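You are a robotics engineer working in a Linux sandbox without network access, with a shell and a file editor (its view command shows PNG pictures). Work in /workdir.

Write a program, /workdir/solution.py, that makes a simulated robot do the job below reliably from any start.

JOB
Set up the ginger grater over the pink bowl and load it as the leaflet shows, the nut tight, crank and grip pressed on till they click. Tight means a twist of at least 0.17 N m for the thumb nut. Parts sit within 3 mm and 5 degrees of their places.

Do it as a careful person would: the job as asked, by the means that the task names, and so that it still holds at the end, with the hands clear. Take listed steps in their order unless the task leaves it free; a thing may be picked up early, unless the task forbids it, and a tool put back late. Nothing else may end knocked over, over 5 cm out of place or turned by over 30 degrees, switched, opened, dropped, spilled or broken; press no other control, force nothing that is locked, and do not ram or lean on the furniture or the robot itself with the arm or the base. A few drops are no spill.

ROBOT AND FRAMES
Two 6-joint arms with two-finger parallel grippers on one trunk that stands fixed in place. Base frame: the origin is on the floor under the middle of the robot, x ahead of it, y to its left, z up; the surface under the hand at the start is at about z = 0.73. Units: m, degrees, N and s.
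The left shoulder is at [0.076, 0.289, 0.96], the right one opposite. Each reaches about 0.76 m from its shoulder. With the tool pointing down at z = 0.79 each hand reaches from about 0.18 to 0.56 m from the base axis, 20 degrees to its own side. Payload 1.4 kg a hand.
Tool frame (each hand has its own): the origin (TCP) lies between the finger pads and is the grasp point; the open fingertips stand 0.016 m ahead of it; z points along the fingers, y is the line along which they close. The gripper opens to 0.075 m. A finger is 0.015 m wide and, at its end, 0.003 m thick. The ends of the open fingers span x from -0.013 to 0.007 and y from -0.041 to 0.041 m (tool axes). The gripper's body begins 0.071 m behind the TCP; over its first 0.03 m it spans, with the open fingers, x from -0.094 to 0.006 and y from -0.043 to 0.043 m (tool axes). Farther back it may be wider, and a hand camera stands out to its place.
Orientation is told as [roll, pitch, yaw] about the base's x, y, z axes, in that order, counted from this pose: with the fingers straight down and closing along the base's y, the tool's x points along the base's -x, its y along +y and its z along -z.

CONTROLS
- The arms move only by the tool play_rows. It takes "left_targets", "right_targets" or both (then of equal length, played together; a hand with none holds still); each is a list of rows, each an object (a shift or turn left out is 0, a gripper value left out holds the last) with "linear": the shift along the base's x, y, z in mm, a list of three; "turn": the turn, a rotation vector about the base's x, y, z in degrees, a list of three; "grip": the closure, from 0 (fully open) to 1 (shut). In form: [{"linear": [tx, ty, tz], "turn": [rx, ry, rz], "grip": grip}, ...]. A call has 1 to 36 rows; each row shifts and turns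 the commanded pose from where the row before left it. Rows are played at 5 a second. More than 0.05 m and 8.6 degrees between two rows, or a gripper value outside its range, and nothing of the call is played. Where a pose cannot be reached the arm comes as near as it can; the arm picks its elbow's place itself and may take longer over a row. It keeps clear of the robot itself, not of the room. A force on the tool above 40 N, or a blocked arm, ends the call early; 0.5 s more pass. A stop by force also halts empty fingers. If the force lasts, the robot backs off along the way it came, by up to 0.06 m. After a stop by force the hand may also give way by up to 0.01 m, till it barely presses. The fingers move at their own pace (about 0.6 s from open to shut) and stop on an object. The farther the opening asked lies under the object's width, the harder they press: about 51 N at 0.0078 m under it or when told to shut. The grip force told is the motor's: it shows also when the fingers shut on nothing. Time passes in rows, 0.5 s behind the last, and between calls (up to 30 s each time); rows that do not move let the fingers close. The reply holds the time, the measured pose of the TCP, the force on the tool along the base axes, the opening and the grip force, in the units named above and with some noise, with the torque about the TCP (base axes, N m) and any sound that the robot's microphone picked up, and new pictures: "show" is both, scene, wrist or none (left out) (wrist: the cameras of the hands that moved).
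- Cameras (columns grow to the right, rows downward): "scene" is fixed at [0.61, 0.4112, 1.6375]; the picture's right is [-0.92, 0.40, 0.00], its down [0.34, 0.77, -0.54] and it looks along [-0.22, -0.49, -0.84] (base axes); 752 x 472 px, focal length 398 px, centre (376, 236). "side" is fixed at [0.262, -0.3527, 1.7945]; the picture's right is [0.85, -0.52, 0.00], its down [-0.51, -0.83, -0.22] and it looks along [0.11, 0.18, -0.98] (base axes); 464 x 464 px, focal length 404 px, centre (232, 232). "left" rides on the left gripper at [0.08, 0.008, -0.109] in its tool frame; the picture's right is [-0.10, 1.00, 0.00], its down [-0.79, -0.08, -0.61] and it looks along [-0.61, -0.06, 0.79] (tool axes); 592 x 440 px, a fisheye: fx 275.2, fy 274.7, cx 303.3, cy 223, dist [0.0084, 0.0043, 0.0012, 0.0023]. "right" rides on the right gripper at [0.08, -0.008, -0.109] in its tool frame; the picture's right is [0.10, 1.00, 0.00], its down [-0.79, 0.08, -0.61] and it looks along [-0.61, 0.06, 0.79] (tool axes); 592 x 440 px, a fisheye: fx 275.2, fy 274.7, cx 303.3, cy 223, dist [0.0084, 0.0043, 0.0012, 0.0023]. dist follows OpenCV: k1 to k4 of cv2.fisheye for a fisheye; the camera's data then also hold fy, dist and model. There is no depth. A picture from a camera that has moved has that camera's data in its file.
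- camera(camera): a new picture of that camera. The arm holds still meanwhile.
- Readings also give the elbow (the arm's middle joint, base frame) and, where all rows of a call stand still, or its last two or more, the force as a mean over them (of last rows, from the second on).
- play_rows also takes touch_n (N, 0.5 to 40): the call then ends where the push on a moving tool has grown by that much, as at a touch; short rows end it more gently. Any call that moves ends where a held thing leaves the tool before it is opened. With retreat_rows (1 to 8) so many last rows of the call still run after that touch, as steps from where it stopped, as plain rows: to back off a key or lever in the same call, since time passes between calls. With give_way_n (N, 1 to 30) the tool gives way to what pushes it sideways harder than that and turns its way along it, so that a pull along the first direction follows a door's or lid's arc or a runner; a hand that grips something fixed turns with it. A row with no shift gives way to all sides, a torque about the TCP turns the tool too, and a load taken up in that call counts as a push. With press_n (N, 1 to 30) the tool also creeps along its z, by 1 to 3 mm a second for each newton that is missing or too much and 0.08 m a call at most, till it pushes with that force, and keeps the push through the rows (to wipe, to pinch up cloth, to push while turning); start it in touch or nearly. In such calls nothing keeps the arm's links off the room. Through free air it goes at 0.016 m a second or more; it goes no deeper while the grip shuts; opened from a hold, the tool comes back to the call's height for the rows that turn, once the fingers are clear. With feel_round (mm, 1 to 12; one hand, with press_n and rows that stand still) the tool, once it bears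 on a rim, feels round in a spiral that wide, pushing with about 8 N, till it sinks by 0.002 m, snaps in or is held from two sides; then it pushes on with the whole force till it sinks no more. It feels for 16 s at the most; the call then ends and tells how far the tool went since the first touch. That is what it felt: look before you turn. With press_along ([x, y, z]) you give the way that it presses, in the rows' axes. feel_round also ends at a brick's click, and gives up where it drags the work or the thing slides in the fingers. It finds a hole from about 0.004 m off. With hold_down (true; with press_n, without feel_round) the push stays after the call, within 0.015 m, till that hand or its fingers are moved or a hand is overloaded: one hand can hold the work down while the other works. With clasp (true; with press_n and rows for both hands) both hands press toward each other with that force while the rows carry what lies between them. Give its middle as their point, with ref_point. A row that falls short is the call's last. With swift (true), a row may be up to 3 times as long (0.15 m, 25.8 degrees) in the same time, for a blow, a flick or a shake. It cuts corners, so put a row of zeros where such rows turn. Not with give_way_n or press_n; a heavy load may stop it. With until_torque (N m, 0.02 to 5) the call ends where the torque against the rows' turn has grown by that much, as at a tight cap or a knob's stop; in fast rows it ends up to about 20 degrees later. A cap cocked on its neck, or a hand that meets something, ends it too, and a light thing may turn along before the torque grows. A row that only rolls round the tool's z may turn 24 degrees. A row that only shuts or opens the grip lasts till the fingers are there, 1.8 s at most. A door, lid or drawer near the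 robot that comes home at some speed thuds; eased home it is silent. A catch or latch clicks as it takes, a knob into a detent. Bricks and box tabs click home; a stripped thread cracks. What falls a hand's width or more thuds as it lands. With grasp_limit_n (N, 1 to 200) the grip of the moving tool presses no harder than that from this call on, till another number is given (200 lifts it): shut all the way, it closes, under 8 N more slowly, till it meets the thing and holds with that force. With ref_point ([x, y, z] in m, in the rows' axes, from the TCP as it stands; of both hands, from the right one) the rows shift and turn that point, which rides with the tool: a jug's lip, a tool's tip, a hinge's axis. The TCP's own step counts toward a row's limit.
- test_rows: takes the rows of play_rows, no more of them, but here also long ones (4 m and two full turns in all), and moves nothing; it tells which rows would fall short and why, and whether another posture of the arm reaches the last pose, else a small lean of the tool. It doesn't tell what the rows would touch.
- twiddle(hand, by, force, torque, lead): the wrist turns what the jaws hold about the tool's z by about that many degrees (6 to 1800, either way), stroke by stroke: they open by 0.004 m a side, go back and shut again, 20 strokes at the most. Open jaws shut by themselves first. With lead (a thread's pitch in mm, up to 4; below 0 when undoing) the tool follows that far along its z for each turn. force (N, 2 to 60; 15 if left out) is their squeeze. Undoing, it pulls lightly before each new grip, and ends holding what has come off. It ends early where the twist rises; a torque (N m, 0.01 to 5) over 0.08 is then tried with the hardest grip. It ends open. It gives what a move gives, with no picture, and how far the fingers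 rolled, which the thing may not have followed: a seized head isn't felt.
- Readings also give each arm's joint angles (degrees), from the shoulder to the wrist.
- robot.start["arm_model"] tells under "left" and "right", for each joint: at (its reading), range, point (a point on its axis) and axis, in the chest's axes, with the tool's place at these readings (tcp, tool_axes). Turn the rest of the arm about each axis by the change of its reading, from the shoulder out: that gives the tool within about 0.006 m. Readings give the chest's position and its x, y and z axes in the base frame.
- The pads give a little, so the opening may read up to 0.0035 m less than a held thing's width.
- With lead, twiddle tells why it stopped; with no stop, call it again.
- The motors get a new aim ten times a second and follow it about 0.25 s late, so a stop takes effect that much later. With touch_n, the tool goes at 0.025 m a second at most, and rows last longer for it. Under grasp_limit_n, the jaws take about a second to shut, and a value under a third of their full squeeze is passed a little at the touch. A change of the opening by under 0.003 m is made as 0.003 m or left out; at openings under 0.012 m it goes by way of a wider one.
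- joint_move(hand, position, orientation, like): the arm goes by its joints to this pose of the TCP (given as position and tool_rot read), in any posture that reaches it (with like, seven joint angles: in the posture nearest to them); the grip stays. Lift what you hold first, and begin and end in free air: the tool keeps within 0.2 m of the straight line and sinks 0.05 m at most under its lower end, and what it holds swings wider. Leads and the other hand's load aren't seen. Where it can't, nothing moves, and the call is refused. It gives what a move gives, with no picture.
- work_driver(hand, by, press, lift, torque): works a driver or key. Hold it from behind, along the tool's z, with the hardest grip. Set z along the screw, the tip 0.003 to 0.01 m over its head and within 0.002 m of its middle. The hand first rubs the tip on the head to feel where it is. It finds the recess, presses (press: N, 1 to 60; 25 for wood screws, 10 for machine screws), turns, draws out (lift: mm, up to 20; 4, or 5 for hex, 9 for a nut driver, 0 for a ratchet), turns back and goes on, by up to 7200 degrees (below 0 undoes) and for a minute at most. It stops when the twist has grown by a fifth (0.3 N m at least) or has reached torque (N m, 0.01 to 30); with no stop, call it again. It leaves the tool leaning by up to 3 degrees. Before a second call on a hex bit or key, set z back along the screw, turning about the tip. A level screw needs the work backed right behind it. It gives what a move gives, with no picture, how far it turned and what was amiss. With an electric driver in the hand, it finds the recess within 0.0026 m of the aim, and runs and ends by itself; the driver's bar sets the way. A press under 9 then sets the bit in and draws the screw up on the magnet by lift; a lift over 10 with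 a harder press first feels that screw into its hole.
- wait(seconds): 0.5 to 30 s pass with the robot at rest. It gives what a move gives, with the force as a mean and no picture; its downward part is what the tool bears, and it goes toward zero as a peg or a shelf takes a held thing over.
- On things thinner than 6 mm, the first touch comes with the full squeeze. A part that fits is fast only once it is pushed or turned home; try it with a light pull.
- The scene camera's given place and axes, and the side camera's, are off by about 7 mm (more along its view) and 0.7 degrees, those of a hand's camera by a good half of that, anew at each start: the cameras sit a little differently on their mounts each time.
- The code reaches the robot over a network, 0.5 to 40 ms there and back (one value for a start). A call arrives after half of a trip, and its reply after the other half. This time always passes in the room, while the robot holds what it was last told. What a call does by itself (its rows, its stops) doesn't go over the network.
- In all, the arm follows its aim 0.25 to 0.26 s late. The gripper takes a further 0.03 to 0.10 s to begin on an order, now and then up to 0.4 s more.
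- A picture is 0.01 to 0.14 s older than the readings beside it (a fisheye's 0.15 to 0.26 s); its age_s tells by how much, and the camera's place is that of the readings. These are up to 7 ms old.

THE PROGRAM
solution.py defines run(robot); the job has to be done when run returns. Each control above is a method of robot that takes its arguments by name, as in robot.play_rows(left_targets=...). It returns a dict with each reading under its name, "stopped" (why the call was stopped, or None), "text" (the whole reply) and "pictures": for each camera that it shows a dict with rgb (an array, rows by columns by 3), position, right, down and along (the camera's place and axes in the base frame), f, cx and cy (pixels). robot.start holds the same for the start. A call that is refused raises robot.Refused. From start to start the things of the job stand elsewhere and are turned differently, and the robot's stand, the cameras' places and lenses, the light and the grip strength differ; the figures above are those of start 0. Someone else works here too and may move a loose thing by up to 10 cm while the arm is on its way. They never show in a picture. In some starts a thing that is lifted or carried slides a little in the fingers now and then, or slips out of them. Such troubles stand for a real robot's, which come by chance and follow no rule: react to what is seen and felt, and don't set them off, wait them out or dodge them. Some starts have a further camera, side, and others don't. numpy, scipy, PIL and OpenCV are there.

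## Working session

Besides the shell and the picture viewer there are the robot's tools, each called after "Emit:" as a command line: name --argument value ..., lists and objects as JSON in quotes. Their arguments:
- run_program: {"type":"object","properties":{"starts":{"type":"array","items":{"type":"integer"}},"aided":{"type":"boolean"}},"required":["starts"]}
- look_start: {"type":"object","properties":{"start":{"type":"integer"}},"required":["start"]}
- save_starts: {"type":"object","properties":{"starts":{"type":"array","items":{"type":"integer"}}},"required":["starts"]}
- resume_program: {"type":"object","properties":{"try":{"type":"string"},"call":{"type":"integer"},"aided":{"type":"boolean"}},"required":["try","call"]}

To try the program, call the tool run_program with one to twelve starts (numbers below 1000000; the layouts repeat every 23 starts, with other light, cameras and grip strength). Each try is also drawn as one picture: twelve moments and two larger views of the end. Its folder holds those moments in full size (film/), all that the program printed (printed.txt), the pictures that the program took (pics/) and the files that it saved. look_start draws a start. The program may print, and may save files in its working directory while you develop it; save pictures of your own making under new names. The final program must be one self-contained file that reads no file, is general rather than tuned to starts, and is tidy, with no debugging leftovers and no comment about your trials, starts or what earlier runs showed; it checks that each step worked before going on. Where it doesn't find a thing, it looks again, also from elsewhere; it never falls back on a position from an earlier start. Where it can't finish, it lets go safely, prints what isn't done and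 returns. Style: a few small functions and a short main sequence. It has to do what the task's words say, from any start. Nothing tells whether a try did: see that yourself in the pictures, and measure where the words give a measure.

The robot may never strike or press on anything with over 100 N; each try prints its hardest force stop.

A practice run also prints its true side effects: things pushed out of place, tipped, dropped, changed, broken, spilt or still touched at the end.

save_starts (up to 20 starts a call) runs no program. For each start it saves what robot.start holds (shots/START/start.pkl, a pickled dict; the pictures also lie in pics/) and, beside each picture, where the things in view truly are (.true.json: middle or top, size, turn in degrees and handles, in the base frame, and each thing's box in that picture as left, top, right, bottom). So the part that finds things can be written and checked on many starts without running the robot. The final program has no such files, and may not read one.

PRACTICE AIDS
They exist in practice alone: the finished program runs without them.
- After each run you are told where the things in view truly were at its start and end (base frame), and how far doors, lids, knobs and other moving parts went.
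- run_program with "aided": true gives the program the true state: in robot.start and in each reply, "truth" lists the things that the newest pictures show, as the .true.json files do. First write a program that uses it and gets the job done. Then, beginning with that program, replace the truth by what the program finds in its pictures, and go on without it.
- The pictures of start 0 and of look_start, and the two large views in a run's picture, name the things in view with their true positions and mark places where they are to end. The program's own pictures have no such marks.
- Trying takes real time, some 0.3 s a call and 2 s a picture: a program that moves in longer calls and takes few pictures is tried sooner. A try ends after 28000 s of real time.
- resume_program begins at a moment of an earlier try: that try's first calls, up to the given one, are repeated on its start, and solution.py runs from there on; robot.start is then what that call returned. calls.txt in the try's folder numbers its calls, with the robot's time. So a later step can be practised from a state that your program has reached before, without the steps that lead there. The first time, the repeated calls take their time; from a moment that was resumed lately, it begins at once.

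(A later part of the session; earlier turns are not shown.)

View /workdir/v/a.png

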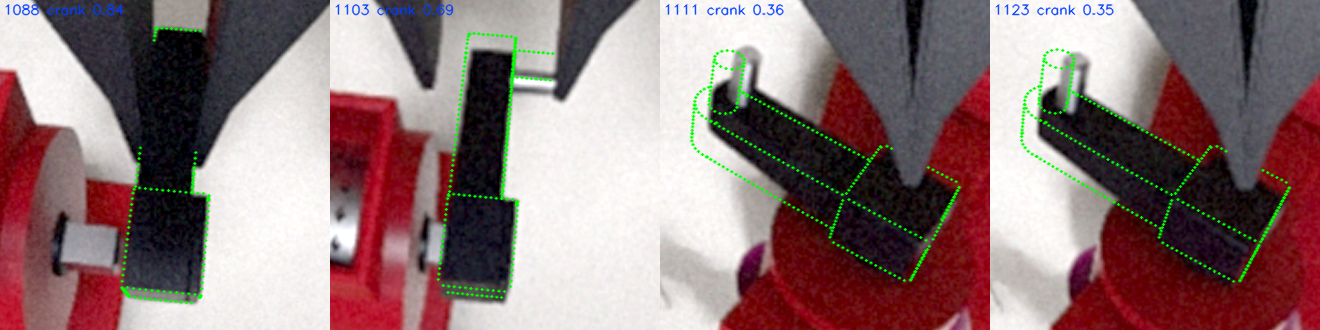

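```bash
cd /workdir; sed -n '/^def best_fit/,/^$/p' src/50_world.py; grep -n "^HELD\|^LYING\|^SEEN\|HELD,\|LYING," src/50_world.py src/40_vision.py; sed -n '/def put(/,/^$/p;/def hang_on/,/^$/p;/def loosen/,/^$/p;/def in_own/,/^$/p' src/50_world.py
```

```text
def best_fit(view, group, guess, doubt, blockers, start=None):
    """Fits from as many starts as the doubt calls for."""
    if start is not None:
        return fit(view, group, guess, doubt, start, 0, blockers)
    steps = np.random.default_rng(0).multivariate_normal(np.zeros(6), doubt, 16, check_valid="ignore")
    starts = [guess, guess] + [guess @ from_step(step) for step in steps]
    corners = group[0][0].corners
    moves = view.project(at(np.array(starts), corners)) - view.project(at(guess, corners))
    slip, warp = np.sqrt((moves.mean(1) ** 2).mean()), moves.std(1).mean()
    fits = []
    for start, reaches in zip(starts[:int(min(2 + 3 * warp, 12))], itertools.cycle([(4, 3, 2), (8, 5, 3, 2)])):
        fits.append(fit(view, group, guess, doubt, start, min(4 * slip, 60) * (slip > 1.5), blockers, reaches))
        if fits[-1].merit > 0.88:
            break
    return max(fits, key=lambda found: found.merit)

src/50_world.py:4:HELD, LYING = spread(3, 3, 6, 6, 6, 6), spread(6, 6, 0.3, 0.5, 0.5, 8)
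    def loosen(self, doubt):
        self.world.doubt[self.slot, self.slot] += doubt

    def put(self, parent, place, doubt):
        self.parent, self.place = parent, place
        self.world.doubt[self.slot] = self.world.doubt[:, self.slot] = 0
        self.world.doubt[self.slot, self.slot] = doubt

    def hang_on(self, parent):
        change = np.eye(STATES)
        change[self.slot] = self.slopes_from(parent)
        self.world.doubt = change @ self.world.doubt @ change.T
        self.parent, self.place = parent, inv(parent.pose) @ self.pose

    def in_own_axes(self, doubt):
        """Takes a doubt about the thing's middle, in the room's axes."""
        matrix = carry(inv(self.pose) @ shift(*self.middle))
        return matrix @ doubt @ matrix.T

    def loosen(self, doubt):
        super().loosen(self.in_own_axes(doubt))
```

```bash
cd /workdir/dev; python3 - <<'E'
from sub import *
sub('50','HELD, LYING = spread(3, 3, 6, 6, 6, 6), spread(6, 6, 0.3, 0.5, 0.5, 8)','HELD, LYING, SWUNG = spread(3, 3, 6, 6, 6, 6), spread(6, 6, 0.3, 0.5, 0.5, 8), spread(0.3, 0.3, 2, 1, 1, 10)')
sub('50','''    if found.merit < 0.75 and not company and thing.parent in (world, camera.parent):
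        upset = LYING if thing.parent is world else HELD
        second = best_fit(view, group, guess, doubt + thing.in_own_axes(upset), blockers)
        if second.merit > max(found.merit + 0.1, SEEN) + 4 / (second.support + 1):
            thing.loosen(upset)
            found, doubt = second, doubt + thing.in_own_axes(upset)
''','''    upsets = {world: thing.in_own_axes(LYING), camera.parent: thing.in_own_axes(HELD), world.drum: SWUNG}
    if found.merit < 0.83 and not company and thing.parent in upsets:
        second = best_fit(view, group, guess, doubt + upsets[thing.parent], blockers)
        if second.merit > max(found.merit + 0.08, SEEN) + 4 / (second.support + 1):
            Frame.loosen(thing, upsets[thing.parent])
            found, doubt = second, doubt + upsets[thing.parent]
''')
sub('78','''    if not world.clicked:
        press_crank(world.right, world.crank)
        confirm(seat)
    if not world.clicked:
        raise Setback("the crank does not click")
''','''    if not world.clicked:
        press_crank(world.right, world.crank)
    confirm_click(seat)
''')
sub('78','''        let_go(arm)
        confirm(seat)
    if not world.clicked:
        raise Setback("the grip does not click")
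''','''        let_go(arm)
    confirm_click(seat)
''')
sub('78','''def fit_crank(world):''','''def confirm_click(seat):
    if not seat.thing.world.clicked:
        confirm(seat)
        raise Setback(f"the {seat.thing.name} does not click")
    seat.thing.put(seat.host, seat.place @ turn("z", yaw_of(inv(seat.place) @ seat.thing.place)), spread(0.4, 0.4, 1, 1, 1, 3))


def fit_crank(world):''')
sub('76','50 * (abs(posts[..., None] - barred) < 25).sum(-1)','200 * (abs(posts[..., None] - barred) < 25).sum(-1)')
sub('76','''    raise Setback("the base does not get to where both arms reach it")
''','''    raise Setback("the base does not get to where both arms reach it")


def fit_on_base(seat):
    """Fits a part on the base, which is first brought back if it was not seen in its place."""
    if seat.host.known < 1:
        site_base(seat.host.world)
    fit_part(seat)
''')
sub('75','''        raise Setback(f"the {seat.host.name} is not where it was")
''','''        seat.host.known = 0.01
        raise Setback(f"the {seat.host.name} is not where it was")
''')
sub('80','("bowl", fit_part,','("bowl", fit_on_base,')
sub('80','("column", fit_part,','("column", fit_on_base,')
E
grep -n "\.known" ../src/[57]0* ../src/7[5-9]* | grep -v "^../src/70" | cut -c1-170; sed -n '/def fitted/,/^$/p;/def loose(/,/^$/p' ../src/50*; ./../L 053_start68 | awk '/STEP first ginger/{p=1} p' | grep -v "grp\|> scan\|> find" | sed -n '4,16p' | cut -c1-118;  ../T 053_start67 | awk '/STEP pusher/{p=1} p' | cut -c1-110;  ../T 051_start62 | grep -B3 -A5 "slipped" | cut -c1-110
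```

```text
../src/50_world.py:55:        self.name, self.kind, self.shape, self.known, self.lead = name, kind, kind.shape, 0.0, 0.0
../src/50_world.py:104:    placed = [(t.shape, t.pose) for t in things[0].world.things if t.known and t not in things and t.kind not in (CRADLE, HOPPER)]
../src/75_handle.py:48:        thing.known, thing.lead = 0.01, 0.0
../src/75_handle.py:214:        seat.host.known = 0.01
../src/76_base.py:132:    if seat.host.known < 1:
    def fitted(self):
        return isinstance(self.parent, Thing)

    def loose(self):
        return [thing for thing in self.things if thing.parent is self and thing is not self.cradle]

1381 see l ginger 0.84 44 d [-2.9 0.1 -0.3 -0.3 0.1 0.1] sd 4.62 err [-3.3 5.9 0.]
1381 > pick left ginger [1.5 -2.7 45.5 -87.8 -152.1 -3.8] 22.80
1384 see l ginger 0.89 36 d [2.3 -0.4 0.4 -0.2 -0.3 -0.] sd 2.23 err [-3.3 5.8 0.]
1386 see l ginger 0.74 35 d [-1.1 1.7 0.3 0.1 0. 0.1] sd 1.28 err [-3.4 5.8 0.]
1388 see l ginger 0.88 48 d [-0.9 0.3 0.5 -0.2 -0.4 0.2] sd 1.17 err [-3.4 5.8 0.1]
1392 see l ginger 0.85 46 d [0.2 -0. 1.5 -0.1 -0.4 0.] sd 1.85 err [-2.1 6. 2.3]
1392 > set_down left [333.3 145. 730. 0. 0. 112.5]
1395 see l ginger 0.81 44 d [-0. 0.1 0.4 0.1 0.2 -0.] sd 1.03 err [-1.5 1.5 1.5]
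1403 slid 6.63 of 16 F 6.05
1403 > let_go left _
1406 > inspect ginger
1408 see l ginger 0.80 46 d [-3.4 3. 0.1 -0.5 -0.2 -0.] sd 10.12 err [-2.8 -2. -0.]
1408 see l ginger 0.80 46 d [-0. -0. 0. -0.2 -0.2 -0.] sd 1.30 err [-2.9 -2.3 -0.]
1155 STEP pusher
1158 > pick right pusher [0. 4.5 46.8 110.4 -110.4 29.6] 56.00
1171 !! play_rows stopped in row 7 (right hand): the held thing left the tool; the commanded pose is now the m
1171 > lose pusher
1171 SETBACK the pusher slipped out of the fingers
1199 > pick right pusher [-0. -9. 39. -69.3 69.3 69.3] 56.00
1210 > set_down right [563.9 -153.9 743.9 -67.8 -9.3 5.9]
1211 !! play_rows stopped in row 17 (right hand): the held thing left the tool; the commanded pose is now the 
1211 > lose pusher
1211 SETBACK the pusher slipped out of the fingers
1218 > rake right pusher
1234 slid 21.71 of 35 F 3.09
1235 MOVED pusher [-77. -24. 0.]
1236 MOVED pusher [-7. -1. 0.]
1241 > pick right pusher [-0. -9. 39. -69.3 -69.3 -69.3] 56.00
1256 > set_down right [389.6 -349.3 747.8 -33.7 -93.5 136.]
1266 slid 4.87 of 16 F 6.36
1272 > pick right pusher [-0. -6.9 44.8 -97.5 -97.5 -45.5] 56.00
1286 > enter right _ 20
1302 slid 8.58 of 7.80 F 1.85
1309 slid 18.69 of 23.12 F 2.57
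1317 END cpu 278.79
 390 > start_nut left _
 391 !! play_rows stopped in row 7 (left hand): the held thing left the tool; the commanded pose is now the me
 391 > lose nut
 391 SETBACK the nut slipped out of the fingers
 393 MOVED thumb nut [-40. -15. 0.]
 405 > pick left nut [-9.2 0. 20.7 0. 130. -0.] 24.20
 417 > set_down left [467.8 336.2 731.4 1.1 14.9 -170.]
 428 slid 6.49 of 16 F 4.33
 431 LAG [-2.4 0.5 3.4]
--
 834 > pick left drum [7.9 -0. 50.4 -0. -100. -0.] 57.00
 848 !! play_rows stopped in row 4 (left hand): the held thing left the tool; the commanded pose is now the me
 848 > lose drum
 848 SETBACK the drum slipped out of the fingers
 855 > pick left drum [6.7 -1.8 53. -15.7 -119.2 -9.1] 57.00
 870 > enter left _ 63
 887 slid 8.89 of 7.94 F 1.90
 910 slid 64.35 of 65.72 F 7.38
 915 STEP crank
```

```bash
cd /workdir; ./L 053_start68 1409 1450 | grep -v "grp\|> scan\|> find" | head -22 | cut -c1-118; grep -n "SWUNG\|confirm_click\|fit_on_base" src/* | wc -l; cd dev; python3 build.py m; ./F 17 8
```

```text
 0 STEP finding the parts
1409 > pick right ginger [-2.1 1.2 45.6 41.5 155.1 -7.3] 22.80
1413 see r ginger 0.90 41 d [3.8 -1.2 4.9 -0.4 -0.6 0.1] sd 7.47 err [-3.6 -2. 0.]
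1415 see r ginger 0.90 50 d [-0.1 0.9 -0.6 0. -0. -0.1] sd 1.49 err [-3.9 -2.2 0.]
1417 see r ginger 0.86 54 d [-0.2 -0.6 0. 0.1 -0.1 0.1] sd 1.17 err [-3.4 -2.3 0.]
1423 SETBACK the fingers did not close on the ginger
1423 > let_go right
1426 > fetch ginger _
1426 > inspect ginger
1430 see l base 0.73 97 d [1.4 -3. 1.8 0.1 -0.1 -0.7] sd 8.62 err [-0.8 3.5 2.3]
1430 see l ginger 0.73 41 d [0.8 -6. -0.8 -0.4 -0.1 -0.4] sd 3.02 err [-3.1 -1.2 0.]
1431 > pick right ginger [-0.6 2.4 45.6 99.4 129.5 -17.5] 22.80
1435 see r ginger 0.94 46 d [0.8 -0.5 1.8 -0.1 -0.3 -0.] sd 7.10 err [-3.1 -1.3 0.]
1437 see r ginger 0.95 52 d [-0.4 -0.8 -0.7 -0.1 -0.2 0.] sd 1.36 err [-3.1 -1.3 0.]
1439 see r ginger 0.90 56 d [-0.5 -0.5 -0.5 0.2 -0. 0.2] sd 1.15 err [-3. -1.3 0.]
1447 see r ginger 0.84 49 d [0.4 -1. 0.7 -0.9 -0.5 -0.] sd 1.99 err [-4. -0.2 -0.5]
1449 > enter right _ 55
1450 see r hopper 0.77 103 d [0. 0.5 -1.2 0.2 -0.3 0.3] sd 1.78 err [-0.3 2.5 -0.4]
1450 see r ginger 0.89 52 d [-0.1 0.1 0.1 0.8 0.2 0.] sd 0.68 err [-1.4 3.2 0.8]
1450 > frame_mouth right _
8
17 calls 519 drags 4 downs 4 lim 0 site [389. 100.] -95.0 38s ['grip: the right hand cannot get at the grip']
8 calls 656 drags 9 downs 7 lim 0 site [433. -48.] -101.0 70s ['grip: the right hand cannot get at the grip']
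```

```bash
cd /workdir/dev; python3 - <<'E'
from sub import *
sub('fake.py','''    a=yaw_of(inv(w.crank.pose)''','''    if not w.grip.fitted: return 0
    a=yaw_of(inv(w.crank.pose)''')
sub('30','bite=3.3,','bite=4,')
E
python3 build.py m; ./F 17 8 20 22 5 14; python3 t_gin.py 051_start51 053_start68 | cut -c1-120; python3 t_cl.py | head -1
```

```text
17 calls 523 drags 4 downs 3 lim 0 site [389. 100.] -95.0 32s []
8 calls 682 drags 9 downs 7 lim 0 site [433. -48.] -101.0 71s []
20 calls 540 drags 1 downs 5 lim 0 site [433. -23.] -113.0 45s []
22 calls 519 drags 3 downs 3 lim 0 site [430. -48.] -115.0 31s []
5 calls 466 drags 1 downs 2 lim 0 site [428.  60.] -93.0 24s []
14 calls 443 drags 1 downs 1 lim 0 site [386. 123.] -104.0 21s []
051_start51 12 8 [inf, inf] 11 [inf, inf] 14 [inf, inf] 18 [8.1, inf] 22 [3.6, 4.2] 
051_start51 -12 8 [inf, inf] 11 [inf, inf] 14 [inf, inf] 18 [5.9, inf] 22 [3.5, 4.8] 
053_start68 12 8 [inf, inf] 11 [inf, inf] 14 [inf, inf] 18 [inf, 5.5] 22 [4.2, 3.6] 
053_start68 -12 8 [inf, inf] 11 [inf, inf] 14 [inf, inf] 18 [inf, 5.8] 22 [3.9, 3.7] 
053_start63 -95.0 crank [ 1.  -0.1 -0.1] [inf inf inf] [51. 52. 52. 53.]
```

```bash
cd /workdir/dev; python3 - <<'E'
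from sub import *
sub('79','(18, 22, 27, 32, 38)','(19, 23, 27, 32, 38)')
sub('79','seat.short - 9, 12','seat.short - 10, 12')
E
python3 build.py m; python3 - <<'E'
exec(open('t_dbg.py').read())
w,_=state('053_start63','x'); g=w.grip; a=w.right
tools=g.pose@GRIP_CLAMP.grasps; j=a.joints_for(np.array([tools,tools@shift(z=-45)])); s=slack(j).min(0); print(g.place[:3,3],len(tools))
for b in np.flatnonzero(s>15): print(b,sound_grasps(GRIP_CLAMP)[b],tools[b][:3,2].round(1),end=' '); why(a,g,tools[b],67)
E
```

```text
[56.1 -0.  23.2] 216
65 False [ 0.9 -0.1 -0.4] [ 41.  19. 141. -40. -39.  21.] slack 24.3 [('drum', -9.8, [-2.0, 44.0, -50.0]), ('housing', -14.6, [-8.0, 29.0, -73.0]), ('crank', 7.0, [-8.0, -0.0, -73.0])] fence 303.0
66 False [ 0.8 -0.1 -0.6] [ 38.  16. 133. -19. -32.  25.] slack 32.0 [('drum', -4.3, [1.0, 40.0, -32.0]), ('housing', -14.1, [-8.0, 29.0, -73.0])] fence 302.0
67 False [ 0.7 -0.  -0.7] [ 36.  17. 124.  -3. -25.  28.] slack 41.1 [('drum', 2.9, [1.0, 40.0, -32.0]), ('housing', -8.2, [-2.0, 44.0, -50.0])] fence 302.0
68 False [ 0.6 -0.  -0.8] [ 33.  21. 114.  12. -18.  29.] slack 51.2 [('housing', -6.7, [-2.0, 44.0, -50.0])] fence 302.0
69 False [ 0.4 -0.  -0.9] [ 30.  26. 103.  26. -12.  28.] slack 59.7 [('housing', 2.6, [-2.0, 44.0, -50.0])] fence 301.0
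70 False [ 0.2 -0.  -1. ] [28. 33. 90. 40. -6. 28.] slack 46.2 [] fence 284.0
71 False [ 0.1  0.  -1. ] [25. 41. 77. 54. -1. 26.] slack 32.3 [] fence 263.0
137 False [ 0.9 -0.1 -0.4] [ 41.  19. 141. -40. -38.  21.] slack 23.7 [('drum', -9.8, [-2.0, 44.0, -50.0]), ('housing', -11.6, [-8.0, 29.0, -73.0]), ('crank', 5.2, [4.0, 37.0, -18.0])] fence 302.0
138 False [ 0.8 -0.1 -0.6] [ 38.  16. 134. -20. -32.  25.] slack 31.5 [('drum', -4.3, [1.0, 40.0, -32.0]), ('housing', -11.4, [-8.0, 29.0, -73.0]), ('crank', 5.2, [4.0, 37.0, -18.0])] fence 302.0
139 False [ 0.7 -0.  -0.7] [ 35.  17. 124.  -3. -25.  27.] slack 40.5 [('drum', 2.9, [1.0, 40.0, -32.0]), ('housing', -8.1, [-2.0, 44.0, -50.0]), ('crank', 5.3, [5.0, 36.0, -7.0])] fence 301.0
140 False [ 0.6 -0.  -0.8] [ 32.  20. 114.  12. -18.  28.] slack 50.7 [('housing', -6.8, [-2.0, 44.0, -50.0]), ('crank', 5.3, [5.0, 36.0, -7.0])] fence 301.0
141 False [ 0.4 -0.  -0.9] [ 30.  26. 103.  26. -12.  28.] slack 60.0 [('housing', 2.6, [-2.0, 44.0, -50.0]), ('crank', 5.3, [5.0, 36.0, -7.0])] fence 301.0
142 False [ 0.2 -0.  -1. ] [27. 33. 91. 40. -6. 27.] slack 46.4 [('crank', 5.3, [6.0, 36.0, 2.0])] fence 283.0
143 False [ 0.1  0.  -1. ] [25. 41. 77. 53. -1. 26.] slack 32.6 [('crank', 5.3, [6.0, 36.0, 2.0])] fence 262.0
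209 True [ 0.9 -0.1 -0.4] [ 41.  18. 142. -40. -38.  20.] slack 23.1 [('drum', -10.0, [-2.0, 44.0, -50.0]), ('housing', -8.6, [-8.0, 29.0, -73.0]), ('crank', 2.2, [4.0, 37.0, -18.0])] fence 301.0
210 True [ 0.8 -0.1 -0.6] [ 38.  16. 134. -20. -32.  25.] slack 30.9 [('drum', -4.3, [1.0, 40.0, -32.0]), ('housing', -10.1, [-2.0, 44.0, -50.0]), ('crank', 2.2, [4.0, 37.0, -18.0])] fence 301.0
211 True [ 0.7 -0.  -0.7] [ 35.  16. 125.  -3. -25.  27.] slack 40.0 [('drum', 2.9, [1.0, 40.0, -32.0]), ('housing', -8.4, [-2.0, 44.0, -50.0]), ('crank', 2.3, [5.0, 36.0, -7.0])] fence 300.0
212 True [ 0.6 -0.  -0.8] [ 32.  20. 115.  12. -18.  28.] slack 50.1 [('housing', -6.8, [-2.0, 44.0, -50.0]), ('crank', 2.3, [5.0, 36.0, -7.0])] fence 300.0
213 True [ 0.4 -0.  -0.9] [ 29.  25. 104.  26. -12.  28.] slack 60.2 [('housing', 2.5, [-2.0, 44.0, -50.0]), ('crank', 2.3, [5.0, 36.0, -7.0])] fence 300.0
214 True [ 0.2 -0.  -1. ] [27. 32. 92. 39. -6. 27.] slack 46.7 [('crank', 2.3, [6.0, 36.0, 2.0])] fence 282.0
215 True [ 0.1  0.  -1. ] [25. 41. 78. 53. -1. 25.] slack 32.8 [('crank', 2.3, [6.0, 36.0, 2.0])] fence 261.0
```

```bash
cd /workdir/dev; python3 - <<'E'
from sub import *
sub('30','GRIP_CLAMP = Kind(GRIP.shape, [(47, pinch((0, 0, z), bite=6, lean=90)) for z in (2, 5, 8)])','GRIP_CLAMP = Kind(Shape([lathe([(0, 12.5), (26, 12.5)])]), [(47, pinch((0, 0, z), bite=6, lean=90)) for z in (5, 8)])')
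E
python3 build.py m; python3 t_cl.py | grep start | cut -c1-90
```

```text
053_start63 -95.0 crank [ 1.  -0.1 -0.1] [2.6 2.7 3.7] [50. 50. 52. 53.]
053_start64 -118.0 crank [ 0.9 -0.5 -0.1] [1.2 1.3 1.4] [46. 47. 47. 47.]
053_start65 -110.0 crank [ 0.9 -0.3 -0.1] [1.2 1.4 1.4] [38. 39. 41. 42.]
053_start66 -118.0 crank [ 0.9 -0.5  0.1] [1.3 1.4 1.6] [46. 47. 49. 49.]
053_start67 -115.0 crank [ 0.9 -0.4 -0.1] [1.4 1.6 1.6] [43. 43. 44. 44.]
053_start68 -118.0 crank [ 0.9 -0.4  0.1] [1.3 1.5 1.5] [43. 43. 49. 50.]
053_start48 -107.0 crank [ 1.  -0.3 -0.1] [1.2 1.4 1.5] [38. 38. 44. 45.]
051_start51 -102.0 crank [ 1.  -0.2 -0.1] [1.6 1.6 4.9] [50. 51. 51. 52.]
051_start53 -102.0 crank [ 1.  -0.2 -0.1] [1.4 1.5 1.6] [50. 51. 54. 55.]
051_start56 -110.0 crank [ 0.9 -0.3 -0.1] [1.3 1.4 1.5] [45. 45. 50. 51.]
051_start62 -100.0 crank [ 1.  -0.2 -0.1] [1.4 1.4 1.5] [44. 45. 50. 51.]
```

Emit:
run_program --starts '[63,54,46,50,58,60,70,72]' --aided true

```text
start 63: the program ran to its end; ended at 1611 s after 1195 calls; force stops 0; side effects: none; picture: runs/054_start63/film.png
truly, at the start (base frame, m): grater base middle [0.58, 0.055, 0.745], turned 33.0 degrees; catch bowl middle [0.553, 0.39, 0.76], turned 89.0 degrees; grater column middle [0.381, -0.352, 0.765], turned -62.0 degrees; drum housing middle [0.655, -0.125, 0.778], turned -84.0 degrees; grating drum middle [0.399, 0.312, 0.764], turned 71.0 degrees; feed hopper middle [0.531, -0.121, 0.758], turned 170.0 degrees; ginger chunk middle [0.472, 0.527, 0.748], turned -168.0 degrees; ginger chunk middle [0.428, 0.417, 0.748], turned -170.0 degrees; pusher middle [0.373, -0.239, 0.764], turned 116.0 degrees; thumb nut middle [0.571, -0.43, 0.739], turned 42.0 degrees; grater crank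 middle [0.363, 0.056, 0.74], turned 157.0 degrees; crank grip middle [0.37, -0.081, 0.742], turned 97.0 degrees; drum cradle middle [0.402, 0.321, 0.742], turned -109.0 degrees
truly, at the end (base frame, m): grater base middle [0.394, 0.057, 0.745], turned -96.0 degrees; catch bowl middle [0.399, 0.095, 0.774], turned 63.0 degrees; grater column middle [0.376, -0.002, 0.779], turned -96.0 degrees; drum housing middle [0.387, 0.002, 0.844], turned -96.0 degrees; grating drum middle [0.387, 0.006, 0.847], turned 174.0 degrees; feed hopper middle [0.387, 0.004, 0.907], turned 84.0 degrees; ginger chunk middle [0.387, 0.02, 0.89], turned 50.0 degrees; ginger chunk middle [0.385, -0.005, 0.89], turned 107.0 degrees; pusher middle [0.386, 0.005, 0.943], turned -96.0 degrees; thumb nut middle [0.336, 0.003, 0.76], turned 135.0 degrees; grater crank middle [0.38, -0.053, 0.821], turned 177.0 degrees; crank grip middle [0.377, -0.068, 0.792], turned -6.0 degrees; drum cradle middle [0.402, 0.321, 0.742], turned -109.0 degrees
The grater is set up and loaded.

start 54: the program ran to its end; ended at 1743 s after 1292 calls; force stops 0; side effects: none; picture: runs/054_start54/film.png
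truly, at the start (base frame, m): grater base middle [0.587, -0.201, 0.745], turned 44.0 degrees; catch bowl middle [0.609, 0.03, 0.76], turned 10.0 degrees; grater column middle [0.339, -0.213, 0.765], turned 9.0 degrees; drum housing middle [0.402, -0.359, 0.778], turned 102.0 degrees; grating drum middle [0.48, 0.032, 0.764], turned 94.0 degrees; feed hopper middle [0.7, -0.464, 0.758], turned -158.0 degrees; ginger chunk middle [0.439, 0.221, 0.748], turned -153.0 degrees; ginger chunk middle [0.377, 0.117, 0.748], turned 81.0 degrees; pusher middle [0.403, -0.55, 0.764], turned -24.0 degrees; thumb nut middle [0.421, -0.181, 0.739], turned 103.0 degrees; grater crank middle [0.509, -0.415, 0.74], turned 88.0 degrees; crank grip middle [0.418, -0.476, 0.742], turned -151.0 degrees; drum cradle middle [0.48, 0.042, 0.742], turned -86.0 degrees
truly, at the end (base frame, m): grater base middle [0.385, -0.105, 0.745], turned -126.0 degrees; catch bowl middle [0.408, -0.074, 0.774], turned 16.0 degrees; grater column middle [0.341, -0.147, 0.779], turned -126.0 degrees; drum housing middle [0.352, -0.149, 0.844], turned -125.0 degrees; grating drum middle [0.354, -0.146, 0.847], turned 145.0 degrees; feed hopper middle [0.353, -0.147, 0.907], turned -125.0 degrees; ginger chunk middle [0.362, -0.138, 0.924], turned -172.0 degrees; ginger chunk middle [0.349, -0.155, 0.89], turned 37.0 degrees; pusher middle [0.403, -0.55, 0.764], turned -24.0 degrees; thumb nut middle [0.308, -0.123, 0.76], turned 100.0 degrees; grater crank middle [0.318, -0.193, 0.821], turned 148.0 degrees; crank grip middle [0.306, -0.205, 0.793], turned -35.0 degrees; drum cradle middle [0.479, 0.041, 0.742], turned -87.0 degrees; leaflet middle [0.823, -0.167, 0.863], turned -91.0 degrees
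setting the base in reach: the base is not where it was
CRASH ValueError('max() iterable argument is empty')

start 46: the program ran to its end; ended at 1951 s after 791 calls; force stops 0; side effects: none; picture: runs/054_start46/film.png
truly, at the start (base frame, m): grater base middle [0.462, -0.01, 0.745], turned 8.0 degrees; catch bowl middle [0.605, 0.185, 0.76], turned 108.0 degrees; grater column middle [0.667, -0.059, 0.765], turned -173.0 degrees; drum housing middle [0.602, -0.198, 0.778], turned -95.0 degrees; grating drum middle [0.365, 0.166, 0.764], turned 98.0 degrees; feed hopper middle [0.52, -0.355, 0.758], turned 180.0 degrees; ginger chunk middle [0.449, 0.218, 0.748], turned 70.0 degrees; ginger chunk middle [0.487, 0.151, 0.748], turned -65.0 degrees; pusher middle [0.552, -0.424, 0.764], turned 57.0 degrees; thumb nut middle [0.477, -0.558, 0.739], turned -2.0 degrees; grater crank middle [0.435, -0.243, 0.74], turned 63.0 degrees; crank grip middle [0.386, -0.411, 0.742], turned 21.0 degrees; drum cradle middle [0.363, 0.175, 0.742], turned -82.0 degrees
truly, at the end (base frame, m): grater base middle [0.418, -0.023, 0.745], turned -100.0 degrees; catch bowl middle [0.426, 0.015, 0.775], turned 81.0 degrees; grater column middle [0.398, -0.081, 0.779], turned -100.0 degrees; drum housing middle [0.563, -0.271, 0.778], turned -104.0 degrees; grating drum middle [0.365, 0.166, 0.764], turned 100.0 degrees; feed hopper middle [0.52, -0.355, 0.758], turned 180.0 degrees; ginger chunk middle [0.449, 0.218, 0.748], turned 70.0 degrees; ginger chunk middle [0.487, 0.151, 0.748], turned -65.0 degrees; pusher middle [0.552, -0.41, 0.764], turned 53.0 degrees; thumb nut middle [0.555, -0.451, 0.739], turned 38.0 degrees; grater crank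 middle [0.485, -0.461, 0.74], turned -45.0 degrees; crank grip middle [0.386, -0.411, 0.742], turned 21.0 degrees; drum cradle middle [0.364, 0.175, 0.742], turned -82.0 degrees
thumb nut: the nut slipped out of the fingers
thumb nut: the drum is not where it was
thumb nut: not found: nut
thumb nut: not found: nut
thumb nut: not found: nut
thumb nut: not found: nut
thumb nut: not found: nut
thumb nut: not found: nut
Not done: thumb nut, housing, drum, crank, grip, letting the crank hang, hopper, first ginger, second ginger, pusher

start 50: the program ran to its end; ended at 1437 s after 1104 calls; force stops 0; side effects: none; picture: runs/054_start50/film.png
truly, at the start (base frame, m): grater base middle [0.313, -0.03, 0.745], turned -119.0 degrees; catch bowl middle [0.525, 0.181, 0.76], turned 91.0 degrees; grater column middle [0.273, -0.187, 0.765], turned -87.0 degrees; drum housing middle [0.522, 0.016, 0.778], turned 54.0 degrees; grating drum middle [0.253, 0.185, 0.764], turned 74.0 degrees; feed hopper middle [0.323, -0.243, 0.758], turned -174.0 degrees; ginger chunk middle [0.393, 0.32, 0.748], turned -78.0 degrees; ginger chunk middle [0.438, 0.276, 0.748], turned -18.0 degrees; pusher middle [0.31, -0.551, 0.764], turned 28.0 degrees; thumb nut middle [0.457, -0.171, 0.739], turned 135.0 degrees; grater crank middle [0.338, -0.396, 0.74], turned -134.0 degrees; crank grip middle [0.243, -0.423, 0.742], turned 104.0 degrees; drum cradle middle [0.256, 0.194, 0.742], turned -106.0 degrees; leaflet middle [0.717, -0.062, 0.863], turned -90.0 degrees
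truly, at the end (base frame, m): grater base middle [0.376, 0.021, 0.745], turned -106.0 degrees; catch bowl middle [0.388, 0.058, 0.774], turned 72.0 degrees; grater column middle [0.348, -0.033, 0.779], turned -107.0 degrees; drum housing middle [0.36, -0.031, 0.844], turned -107.0 degrees; grating drum middle [0.362, -0.028, 0.847], turned 163.0 degrees; feed hopper middle [0.361, -0.029, 0.907], turned -106.0 degrees; ginger chunk middle [0.359, -0.044, 0.89], turned -45.0 degrees; ginger chunk middle [0.363, -0.016, 0.89], turned -59.0 degrees; pusher middle [0.361, -0.029, 0.942], turned 76.0 degrees; thumb nut middle [0.309, -0.022, 0.76], turned 118.0 degrees; grater crank middle [0.342, -0.084, 0.821], turned 166.0 degrees; crank grip middle [0.335, -0.098, 0.793], turned -17.0 degrees; drum cradle middle [0.256, 0.194, 0.742], turned -106.0 degrees
The grater is set up and loaded.

start 58: the program ran to its end; ended at 1476 s after 1142 calls; force stops 0; side effects: none; picture: runs/054_start58/film.png
truly, at the start (base frame, m): grater base middle [0.314, -0.065, 0.745], turned -139.0 degrees; catch bowl middle [0.517, 0.066, 0.76], turned 4.0 degrees; grater column middle [0.247, -0.318, 0.765], turned 35.0 degrees; drum housing middle [0.511, -0.307, 0.778], turned 79.0 degrees; grating drum middle [0.393, 0.21, 0.764], turned 94.0 degrees; feed hopper middle [0.631, -0.495, 0.758], turned 117.0 degrees; ginger chunk middle [0.271, 0.215, 0.748], turned 103.0 degrees; ginger chunk middle [0.557, 0.303, 0.748], turned -171.0 degrees; pusher middle [0.409, -0.431, 0.764], turned -115.0 degrees; thumb nut middle [0.325, -0.378, 0.739], turned 123.0 degrees; grater crank middle [0.507, -0.408, 0.74], turned -6.0 degrees; crank grip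 middle [0.403, -0.567, 0.742], turned -13.0 degrees; drum cradle middle [0.392, 0.22, 0.742], turned -86.0 degrees
truly, at the end (base frame, m): grater base middle [0.36, -0.07, 0.745], turned -116.0 degrees; catch bowl middle [0.377, -0.036, 0.774], turned -34.0 degrees; grater column middle [0.323, -0.119, 0.779], turned -116.0 degrees; drum housing middle [0.335, -0.119, 0.844], turned -114.0 degrees; grating drum middle [0.336, -0.115, 0.847], turned 156.0 degrees; feed hopper middle [0.336, -0.117, 0.907], turned -115.0 degrees; ginger chunk middle [0.34, -0.108, 0.89], turned 18.0 degrees; ginger chunk middle [0.331, -0.131, 0.89], turned 41.0 degrees; pusher middle [0.336, -0.117, 0.942], turned -115.0 degrees; thumb nut middle [0.287, -0.101, 0.76], turned 160.0 degrees; grater crank middle [0.309, -0.169, 0.821], turned 158.0 degrees; crank grip middle [0.3, -0.182, 0.793], turned -24.0 degrees; drum cradle middle [0.392, 0.219, 0.742], turned -86.0 degrees
The grater is set up and loaded.

start 60: the program ran to its end; ended at 1312 s after 1019 calls; force stops 0; side effects: none; picture: runs/054_start60/film.png
truly, at the start (base frame, m): grater base middle [0.378, 0.079, 0.745], turned -89.0 degrees; catch bowl middle [0.455, 0.298, 0.76], turned 96.0 degrees; grater column middle [0.229, 0.131, 0.765], turned 26.0 degrees; drum housing middle [0.314, -0.349, 0.778], turned -145.0 degrees; grating drum middle [0.242, 0.312, 0.764], turned 93.0 degrees; feed hopper middle [0.412, -0.251, 0.758], turned 25.0 degrees; ginger chunk middle [0.385, 0.429, 0.748], turned 81.0 degrees; ginger chunk middle [0.425, 0.521, 0.748], turned -131.0 degrees; pusher middle [0.416, -0.51, 0.764], turned -77.0 degrees; thumb nut middle [0.311, -0.095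, 0.739], turned -9.0 degrees; grater crank middle [0.502, -0.07, 0.74], turned 125.0 degrees; crank grip middle [0.209, -0.234, 0.742], turned 64.0 degrees; drum cradle middle [0.242, 0.321, 0.742], turned -87.0 degrees; leaflet middle [0.693, 0.051, 0.863], turned -89.0 degrees
truly, at the end (base frame, m): grater base middle [0.381, 0.098, 0.745], turned -110.0 degrees; catch bowl middle [0.395, 0.134, 0.774], turned 75.0 degrees; grater column middle [0.35, 0.045, 0.779], turned -110.0 degrees; drum housing middle [0.362, 0.046, 0.844], turned -108.0 degrees; grating drum middle [0.363, 0.049, 0.847], turned 162.0 degrees; feed hopper middle [0.363, 0.048, 0.907], turned 72.0 degrees; ginger chunk middle [0.358, 0.035, 0.89], turned 83.0 degrees; ginger chunk middle [0.366, 0.063, 0.89], turned 154.0 degrees; pusher middle [0.362, 0.049, 0.943], turned 72.0 degrees; thumb nut middle [0.312, 0.059, 0.76], turned 30.0 degrees; grater crank middle [0.344, -0.007, 0.821], turned 165.0 degrees; crank grip middle [0.338, -0.022, 0.792], turned -18.0 degrees; drum cradle middle [0.242, 0.321, 0.742], turned -87.0 degrees
The grater is set up and loaded.

start 70: the program ran to its end; ended at 1200 s after 960 calls; force stops 0; side effects: none; picture: runs/054_start70/film.png
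truly, at the start (base frame, m): grater base middle [0.328, 0.068, 0.745], turned -91.0 degrees; catch bowl middle [0.542, 0.296, 0.76], turned -111.0 degrees; grater column middle [0.499, 0.0, 0.765], turned 173.0 degrees; drum housing middle [0.602, 0.147, 0.778], turned -72.0 degrees; grating drum middle [0.388, 0.37, 0.764], turned 106.0 degrees; feed hopper middle [0.587, 0.056, 0.758], turned 167.0 degrees; ginger chunk middle [0.372, 0.26, 0.748], turned 57.0 degrees; ginger chunk middle [0.338, 0.213, 0.748], turned -18.0 degrees; pusher middle [0.375, -0.201, 0.764], turned 138.0 degrees; thumb nut middle [0.479, -0.201, 0.739], turned 25.0 degrees; grater crank middle [0.426, -0.129, 0.74], turned 17.0 degrees; crank grip middle [0.427, -0.364, 0.742], turned 41.0 degrees; drum cradle middle [0.386, 0.379, 0.742], turned -74.0 degrees
truly, at the end (base frame, m): grater base middle [0.328, 0.068, 0.745], turned -91.0 degrees; catch bowl middle [0.33, 0.107, 0.774], turned -113.0 degrees; grater column middle [0.315, 0.008, 0.779], turned -91.0 degrees; drum housing middle [0.326, 0.013, 0.844], turned -91.0 degrees; grating drum middle [0.326, 0.017, 0.847], turned 179.0 degrees; feed hopper middle [0.326, 0.015, 0.907], turned 90.0 degrees; ginger chunk middle [0.326, -0.001, 0.89], turned 139.0 degrees; ginger chunk middle [0.326, 0.023, 0.89], turned 72.0 degrees; pusher middle [0.326, 0.016, 0.942], turned -90.0 degrees; thumb nut middle [0.275, 0.009, 0.76], turned 43.0 degrees; grater crank middle [0.323, -0.043, 0.821], turned -178.0 degrees; crank grip middle [0.32, -0.059, 0.793], turned -1.0 degrees; drum cradle middle [0.386, 0.379, 0.742], turned -74.0 degrees
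The grater is set up and loaded.

start 72: the program ran to its end; ended at 1651 s after 1246 calls; force stops 0; side effects: none; picture: runs/054_start72/film.png
truly, at the start (base frame, m): grater base middle [0.529, -0.121, 0.745], turned 172.0 degrees; catch bowl middle [0.545, 0.14, 0.76], turned 159.0 degrees; grater column middle [0.351, -0.222, 0.765], turned -10.0 degrees; drum housing middle [0.627, -0.306, 0.778], turned -30.0 degrees; grating drum middle [0.386, 0.141, 0.764], turned 77.0 degrees; feed hopper middle [0.5, -0.604, 0.758], turned -133.0 degrees; ginger chunk middle [0.359, 0.024, 0.748], turned -36.0 degrees; ginger chunk middle [0.405, 0.314, 0.748], turned 85.0 degrees; pusher middle [0.37, -0.46, 0.764], turned 171.0 degrees; thumb nut middle [0.66, -0.492, 0.739], turned 47.0 degrees; grater crank middle [0.492, -0.318, 0.74], turned 137.0 degrees; crank grip middle [0.553, -0.474, 0.742], turned 151.0 degrees; drum cradle middle [0.389, 0.15, 0.742], turned -103.0 degrees
truly, at the end (base frame, m): grater base middle [0.441, -0.069, 0.745], turned -127.0 degrees; catch bowl middle [0.465, -0.039, 0.775], turned 134.0 degrees; grater column middle [0.396, -0.11, 0.779], turned -127.0 degrees; drum housing middle [0.408, -0.112, 0.844], turned -124.0 degrees; grating drum middle [0.41, -0.109, 0.847], turned 146.0 degrees; feed hopper middle [0.408, -0.11, 0.907], turned -125.0 degrees; ginger chunk middle [0.418, -0.098, 0.89], turned -43.0 degrees; ginger chunk middle [0.403, -0.122, 0.89], turned 113.0 degrees; pusher middle [0.408, -0.111, 0.942], turned 55.0 degrees; thumb nut middle [0.364, -0.085, 0.76], turned 132.0 degrees; grater crank middle [0.374, -0.157, 0.821], turned 148.0 degrees; crank grip middle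 [0.363, -0.169, 0.792], turned -34.0 degrees; drum cradle middle [0.388, 0.15, 0.742], turned -104.0 degrees
The grater is set up and loaded.
```

```bash
cd /workdir; sed -n '/^def harness/,/^$/p' dev/dbg.py 2>/dev/null | head -30 | cut -c1-200; ls dev | tr '\n' ' '; grep -n "MOVED" dev/*.py | cut -c1-260
```

```text
F build.py d_base.py d_crank.py d_fing.py d_fing2.py d_fing3.py d_hous.py d_more.py d_more2.py dims.py e_arm.py e_arm2.py fake.py gather.py hooks.py kin_test.py layouts.py lib0.py load.py m.py m1.py m2.py m3.py m4.py raw.py show.py sub.py t1.py t_15.py t_8.py t_aa.py t_aa2.py t_arc.py t_b3.py t_body.py t_body2.py t_cl.py t_col.py t_dbg.py t_dbg2.py t_dbg3.py t_drag.py t_drop.py t_drop2.py t_fall.py t_fall2.py t_find.py t_fit.py t_gin.py t_gin2.py t_lay.py t_plan.py t_push.py t_rel.py t_scan.py t_site.py t_twin.py t_w.py t_why.py t_why2.py t_why3.py vw.py dev/hooks.py:22:            if old and 'ginger' not in t['name'] and t['name'] not in held and t['name'] not in _D.was and norm(min(old,key=norm))>2.3: log('MOVED',t['name'],min(old,key=norm))
```

```bash
cd /workdir; ./L 054_start54 | awk '/STEP first ginger/{p=1} p' | grep "miss\|let_go.*hopper\|see . .*ginger 0.[0-9]* [12][0-9] \|STEP" | awk '!/miss/ || $5<42' | cut -c1-110
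```

```text
1155 STEP first ginger
1196 miss [0.7 1.4 40.6 0.3 -0.3 0.3]
1197 miss [-0.8 -0.6 34.8 0. -0. 0.]
1198 miss [0.7 0.2 33.4 0.2 -0.2 -0.2]
1199 miss [-0.4 -0.2 29.1 -0.3 0.3 -0.2]
1200 miss [0.9 -0.6 23.4 0.2 -0. -0.]
1201 miss [-0.1 0.3 22.7 0.3 -0.1 0.1]
1202 miss [0.2 1.6 18.6 0.4 -0.2 0.2]
1203 miss [0.8 2. 17.9 0.4 -0.1 -0.2]
1205 > let_go right hopper 4.50
1211 see l ginger 0.83 28 d [1.8 1.7 0.8 -0.8 0.1 0.] sd 2.45 err [2.2 4.6 1.8]
1211 STEP second ginger
1268 see l second_ginger 0.46 24 d [-0.5 -0.2 0.3 -0. -0.2 0.] sd 0.78 err [3. 3.2 0.9]
1281 miss [-0.4 -0.7 40. -0.1 -0. -0.]
1282 miss [-1.4 -0.4 38.8 -0.3 0.3 -0.]
1283 miss [-3.2 -1.2 38.3 -0.6 1.4 0.1]
1284 miss [-5.7 -1.3 37.9 -0.6 1.8 -0.]
1286 > let_go right hopper 4.50
 log('STEP',name); ok=_attempt(w,name,step,arg)
```

```bash
cd /workdir/dev; grep -n "pickle.dump\|_D.rec\|_D.truth\|_D.moves\|append" hooks.py | cut -c1-230; ls ../runs/054_start54/pics | tail -3
```

```text
19:            old=[np.subtract(t['centre'],u['centre'])*1000 for u in _D.truth.get(t['name'],[])]
24:        for t in r.get('truth') or []: _D.truth[t['name']]=[u for u in r['truth'] if u['name']==t['name']]
57:    for x in aims: _D.moves.append((_D.n,x.side,*b[x],x.aim,x.read,x.world.reply['t']))
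63:    if not a: _D.rec.append(dict(n=_D.n,k=view.k,cam=cam,name=thing.name,guess=g,pose=r.pose,score=r.score,support=r.support,doubt=S,blockers=bl))
73:        ts=_D.truth.get(_NAMES[th.name]); i=int(th.name=='second_ginger')
89:        finally: log('END cpu',_tm.process_time()-_D.t0); _pk.dump((_D.rec,_D.snaps,_D.moves,_D.k),open('rec.pkl','wb'))
993_left.png
995_left.json
995_left.png
```

```bash
cd /workdir/dev; cat > t_gin3.py <<'E'
exec(open('t_dbg.py').read())
import subprocess,re
for d in sorted(glob.glob('../runs/05[1-9]_*'))[int(os.environ.get('FROM',0)):]:
    run=d.split('/')[-1]
    try: w,R_=state(run,'11')
    except Exception: continue
    L=subprocess.run(['../L',run],capture_output=True,text=True).stdout; L=L[L.index('STEP first ginger'):]
    A,B=(L.split('STEP second ginger')+[''])[:2]; B=B.split('STEP pusher')[0]
    v=lambda s:np.array(s.split(),float)
    eh=v(re.findall(r'hopper.*err \[(.*)\]',A)[-1]); eg=v(re.findall(r'see . ginger.*err \[(.*)\]',A)[-1]); H=w.hopper.pose
    est=at(inv(H),w.ginger.middle); true=est-H[:3,:3].T@(eg-eh)
    m=[re.findall(r'miss \[(.*)\]',X)[-1:] for X in (A,B)]
    print(run,'est',est[0].round(1),w.ginger.place[0,3].round(1),'true',true[:2].round(1),[' '.join(x[0].split()[:3]) for x in m if x],re.findall(r'enter (.)',L)[:2])
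E
python3 t_gin3.py
```

```text
051_start51 est 11.7 11.8 true [10.3 -2.1] ['0.1 -0.1 24.3', '0.6 0.4 22.7'] ['l', 'l']
051_start53 est -7.6 -7.7 true [-1.8 -1.4] ['1. 0.2 23.9', '-0.7 1.7 36.8'] ['r', 'r']
051_start56 est 12.8 12.7 true [13.5  0.2] ['0.3 -0.5 25.9', '0.3 1.2 23.7'] ['r', 'r']
051_start57 est 14.2 14.0 true [15.1 -1. ] ['-0.5 0.3 26.8', '-0.7 0.1 22.7'] ['l', 'l']
051_start59 est 13.8 13.9 true [13.5 -0.3] ['0.9 0.5 24.4', '-0.4 0.1 24.1'] ['r', 'r']
051_start62 est 11.8 12.0 true [11.   0.3] ['-1.9 -0.8 22.1', '-0.3 0.9 25.5'] ['r', 'r']
052_start53 est 9.6 9.3 true [12.3 -0.4] ['2.3 -0.5 16.4', '1.3 0.4 33.8'] ['l', 'r']
053_start48 est 11.1 11.1 true [10.7 -0.8] ['-1. -0.8 15.5', '-0.3 -1.3 11.9'] ['l', 'l']
053_start64 est 9.5 9.0 true [10.7 -1.2] ['-0. 0.4 11.4', '-3.6 -8.7 34.2'] ['l', 'r']
053_start65 est 9.5 9.2 true [ 9.7 -0.7] ['0.1 0.3 10.2', '-0.3 -3.9 29.7'] ['r', 'r']
053_start66 est 6.1 5.9 true [7.5 2.7] ['2.5 1.3 16.1', '-2.8 4.2 34.'] ['r', 'r']
053_start67 est 14.6 14.7 true [13.8 -1.2] ['1. -1.7 15.1', '-0. -1.5 9.4'] ['l', 'l']
053_start68 est 8.7 8.6 true [9.2 1.1] ['1.2 -1. 13.3', '-0.8 1.8 30.8'] ['r', 'r']
054_start50 est 13.4 13.8 true [12.1  1.1] ['0.5 -2.1 16.3', '0.1 0.1 10.7'] ['l', 'l']
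054_start54 est 1.2 1.2 true [1.9 2.5] ['0.8 2. 17.9', '-5.7 -1.3 37.9'] ['r', 'r']
054_start58 est 11.2 11.3 true [10.7  3.4] ['3.1 1.4 16.', '0.2 -0.2 10.9'] ['r', 'r']
054_start60 est 10.9 10.9 true [11.3  0.2] ['0.5 0.3 10.', '0.2 -0.4 11.2'] ['l', 'l']
054_start63 est 8.1 8.1 true [ 9.1 -0.8] ['-0.4 -0.3 9.3', '-1.2 2.3 33.6'] ['l', 'l']
054_start70 est 13.1 12.9 true [13.9  1.3] ['0.6 -0.3 11.4', '-0.2 -0.2 10.3'] ['l', 'l']
054_start72 est 11.2 11.3 true [11.   2.2] ['1. 1.8 14.6', '1.9 1. 17.'] ['r', 'r']
```

```bash
cd /workdir/dev; python3 - <<'E'
from sub import *
redef('79','lower','''def lower(arm, seat):
    """Takes the held chunk down as far as the fingers go freely into the hopper, since a longer fall may topple it."""
    for height in np.linspace(50, seat.short - 5, 11):
        nudge(arm, seat.over(height))
        if seat.miss[2] > height + 4 and arm.push[2] < -2.5:
            height = seat.miss[2] + 1.5
            drive({arm: arm.read}, 0.25)
            break
    settle(arm, seat.over(height), 1)''')
sub('79','''    along = 11.3 if ginger is world.ginger else -math.copysign(np.clip(25 - abs(first), 12, 15.5), first)''','''    along = 12.3 if ginger is world.ginger else -math.copysign(np.clip(24.3 - abs(first), 12, 16.5), first)''')
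sub('79','for arm in world.arms) < 8)','for arm in world.arms) < 12)')
E
python3 build.py m; python3 - <<'E'
exec(open('t_dbg.py').read())
for run in ('054_start54','053_start66','054_start58','054_start72','054_start50','054_start60'):
    w,_=state(run,'10'); g=w.ginger; print(run,end=' ')
    for short in (19,23):
        s=Seat(g,w.hopper,ginger_place(12.3),62,short=short,spare=-5)
        for a in w.arms:
            c=s.costs(a); print(short,a.side[0],{int(round(np.degrees(np.arcsin(GINGER.grasps[i][2,0])))):round(float(c[i]),1) for i in np.flatnonzero(np.isfinite(c))},end=' ')
    print()
E
cd ..; ./T 054_start46 | awk '/STEP thumb/{p=1} p' | head -30 | cut -c1-120
```

```text
054_start54 19 l {} 19 r {-25: 4.8, -20: 5.4} 23 l {-40: 5.1, -35: 4.5} 23 r {-40: 5.4, -35: 4.6, -30: 4.1, -25: 3.7, -20: 3.7, -15: 3.8, -10: 4.3, -5: 6.1} 
053_start66 19 l {} 19 r {-25: 5.0, -20: 6.0} 23 l {-40: 5.1, -35: 4.4, -30: 4.0} 23 r {-40: 5.3, -35: 4.6, -30: 4.1, -25: 3.8, -20: 4.2, -15: 5.6} 
054_start58 19 l {} 19 r {-25: 4.8, -20: 5.4} 23 l {-40: 5.1, -35: 4.5, -30: 4.3} 23 r {-40: 5.3, -35: 4.6, -30: 4.0, -25: 3.6, -20: 3.6, -15: 3.7, -10: 4.3, -5: 6.3} 
054_start72 19 l {} 19 r {-25: 4.8, -20: 5.4} 23 l {-40: 5.1, -35: 4.5} 23 r {-40: 5.4, -35: 4.6, -30: 4.1, -25: 3.7, -20: 3.7, -15: 3.8, -10: 4.3, -5: 6.2} 
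054_start50 19 l {-25: 4.8, -20: 6.1} 19 r {-25: 4.9, -20: 5.7} 23 l {-40: 5.1, -35: 4.4, -30: 3.9, -25: 3.6, -20: 4.3} 23 r {-40: 5.3, -35: 4.6, -30: 4.0, -25: 3.7, -20: 4.0, -15: 4.9} 
054_start60 19 l {-25: 4.5, -20: 5.1} 19 r {} 23 l {-40: 5.1, -35: 4.4, -30: 3.7, -25: 3.3, -20: 3.3, -15: 3.4, -10: 4.1} 23 r {-40: 6.0, -35: 5.8, -30: 7.5, -20: 9.1} 
 250 STEP thumb nut
 255 > pick right nut [-4.2 4.2 23.4 58. 140. -15.5] 24.20
 267 > set_down right [544.3 -59.5 730. 0. 0. -120.9]
 268 MOVED pusher [0. 14. 0.]
 268 !! play_rows stopped in row 7 (right hand): the held thing left the tool; the commanded pose is now the m
 269 > lose nut
 269 SETBACK the nut slipped out of the fingers
 323 > rake left nut
 323 > clear_away drum [374.5 170.6 730. 0. 0. 0.] [327.1 239.3 730. 0. 0. 0.]
 325 > pick left drum [13.1 -0. -32.1 96.7 -0. -151.8] 50.60
 328 SETBACK the drum is not where it was
 376 > clear_away crank [409.8 -274.7 730. 0. 0. 0.] [440.1 -286.8 730. 0. 0. 0.]
 378 > pick right crank [27.9 11.3 7. -20.5 116.4 -116.4] 14
 393 > set_down right [493. -430. 743. 86.9 -31.2 -38.9]
 403 slid 3.67 of 16 F 4.21
 469 SETBACK not found: nut
 533 SETBACK not found: nut
 597 SETBACK not found: nut
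 663 SETBACK not found: nut
 726 SETBACK not found: nut
 790 SETBACK not found: nut
 791 END cpu 983.37
```

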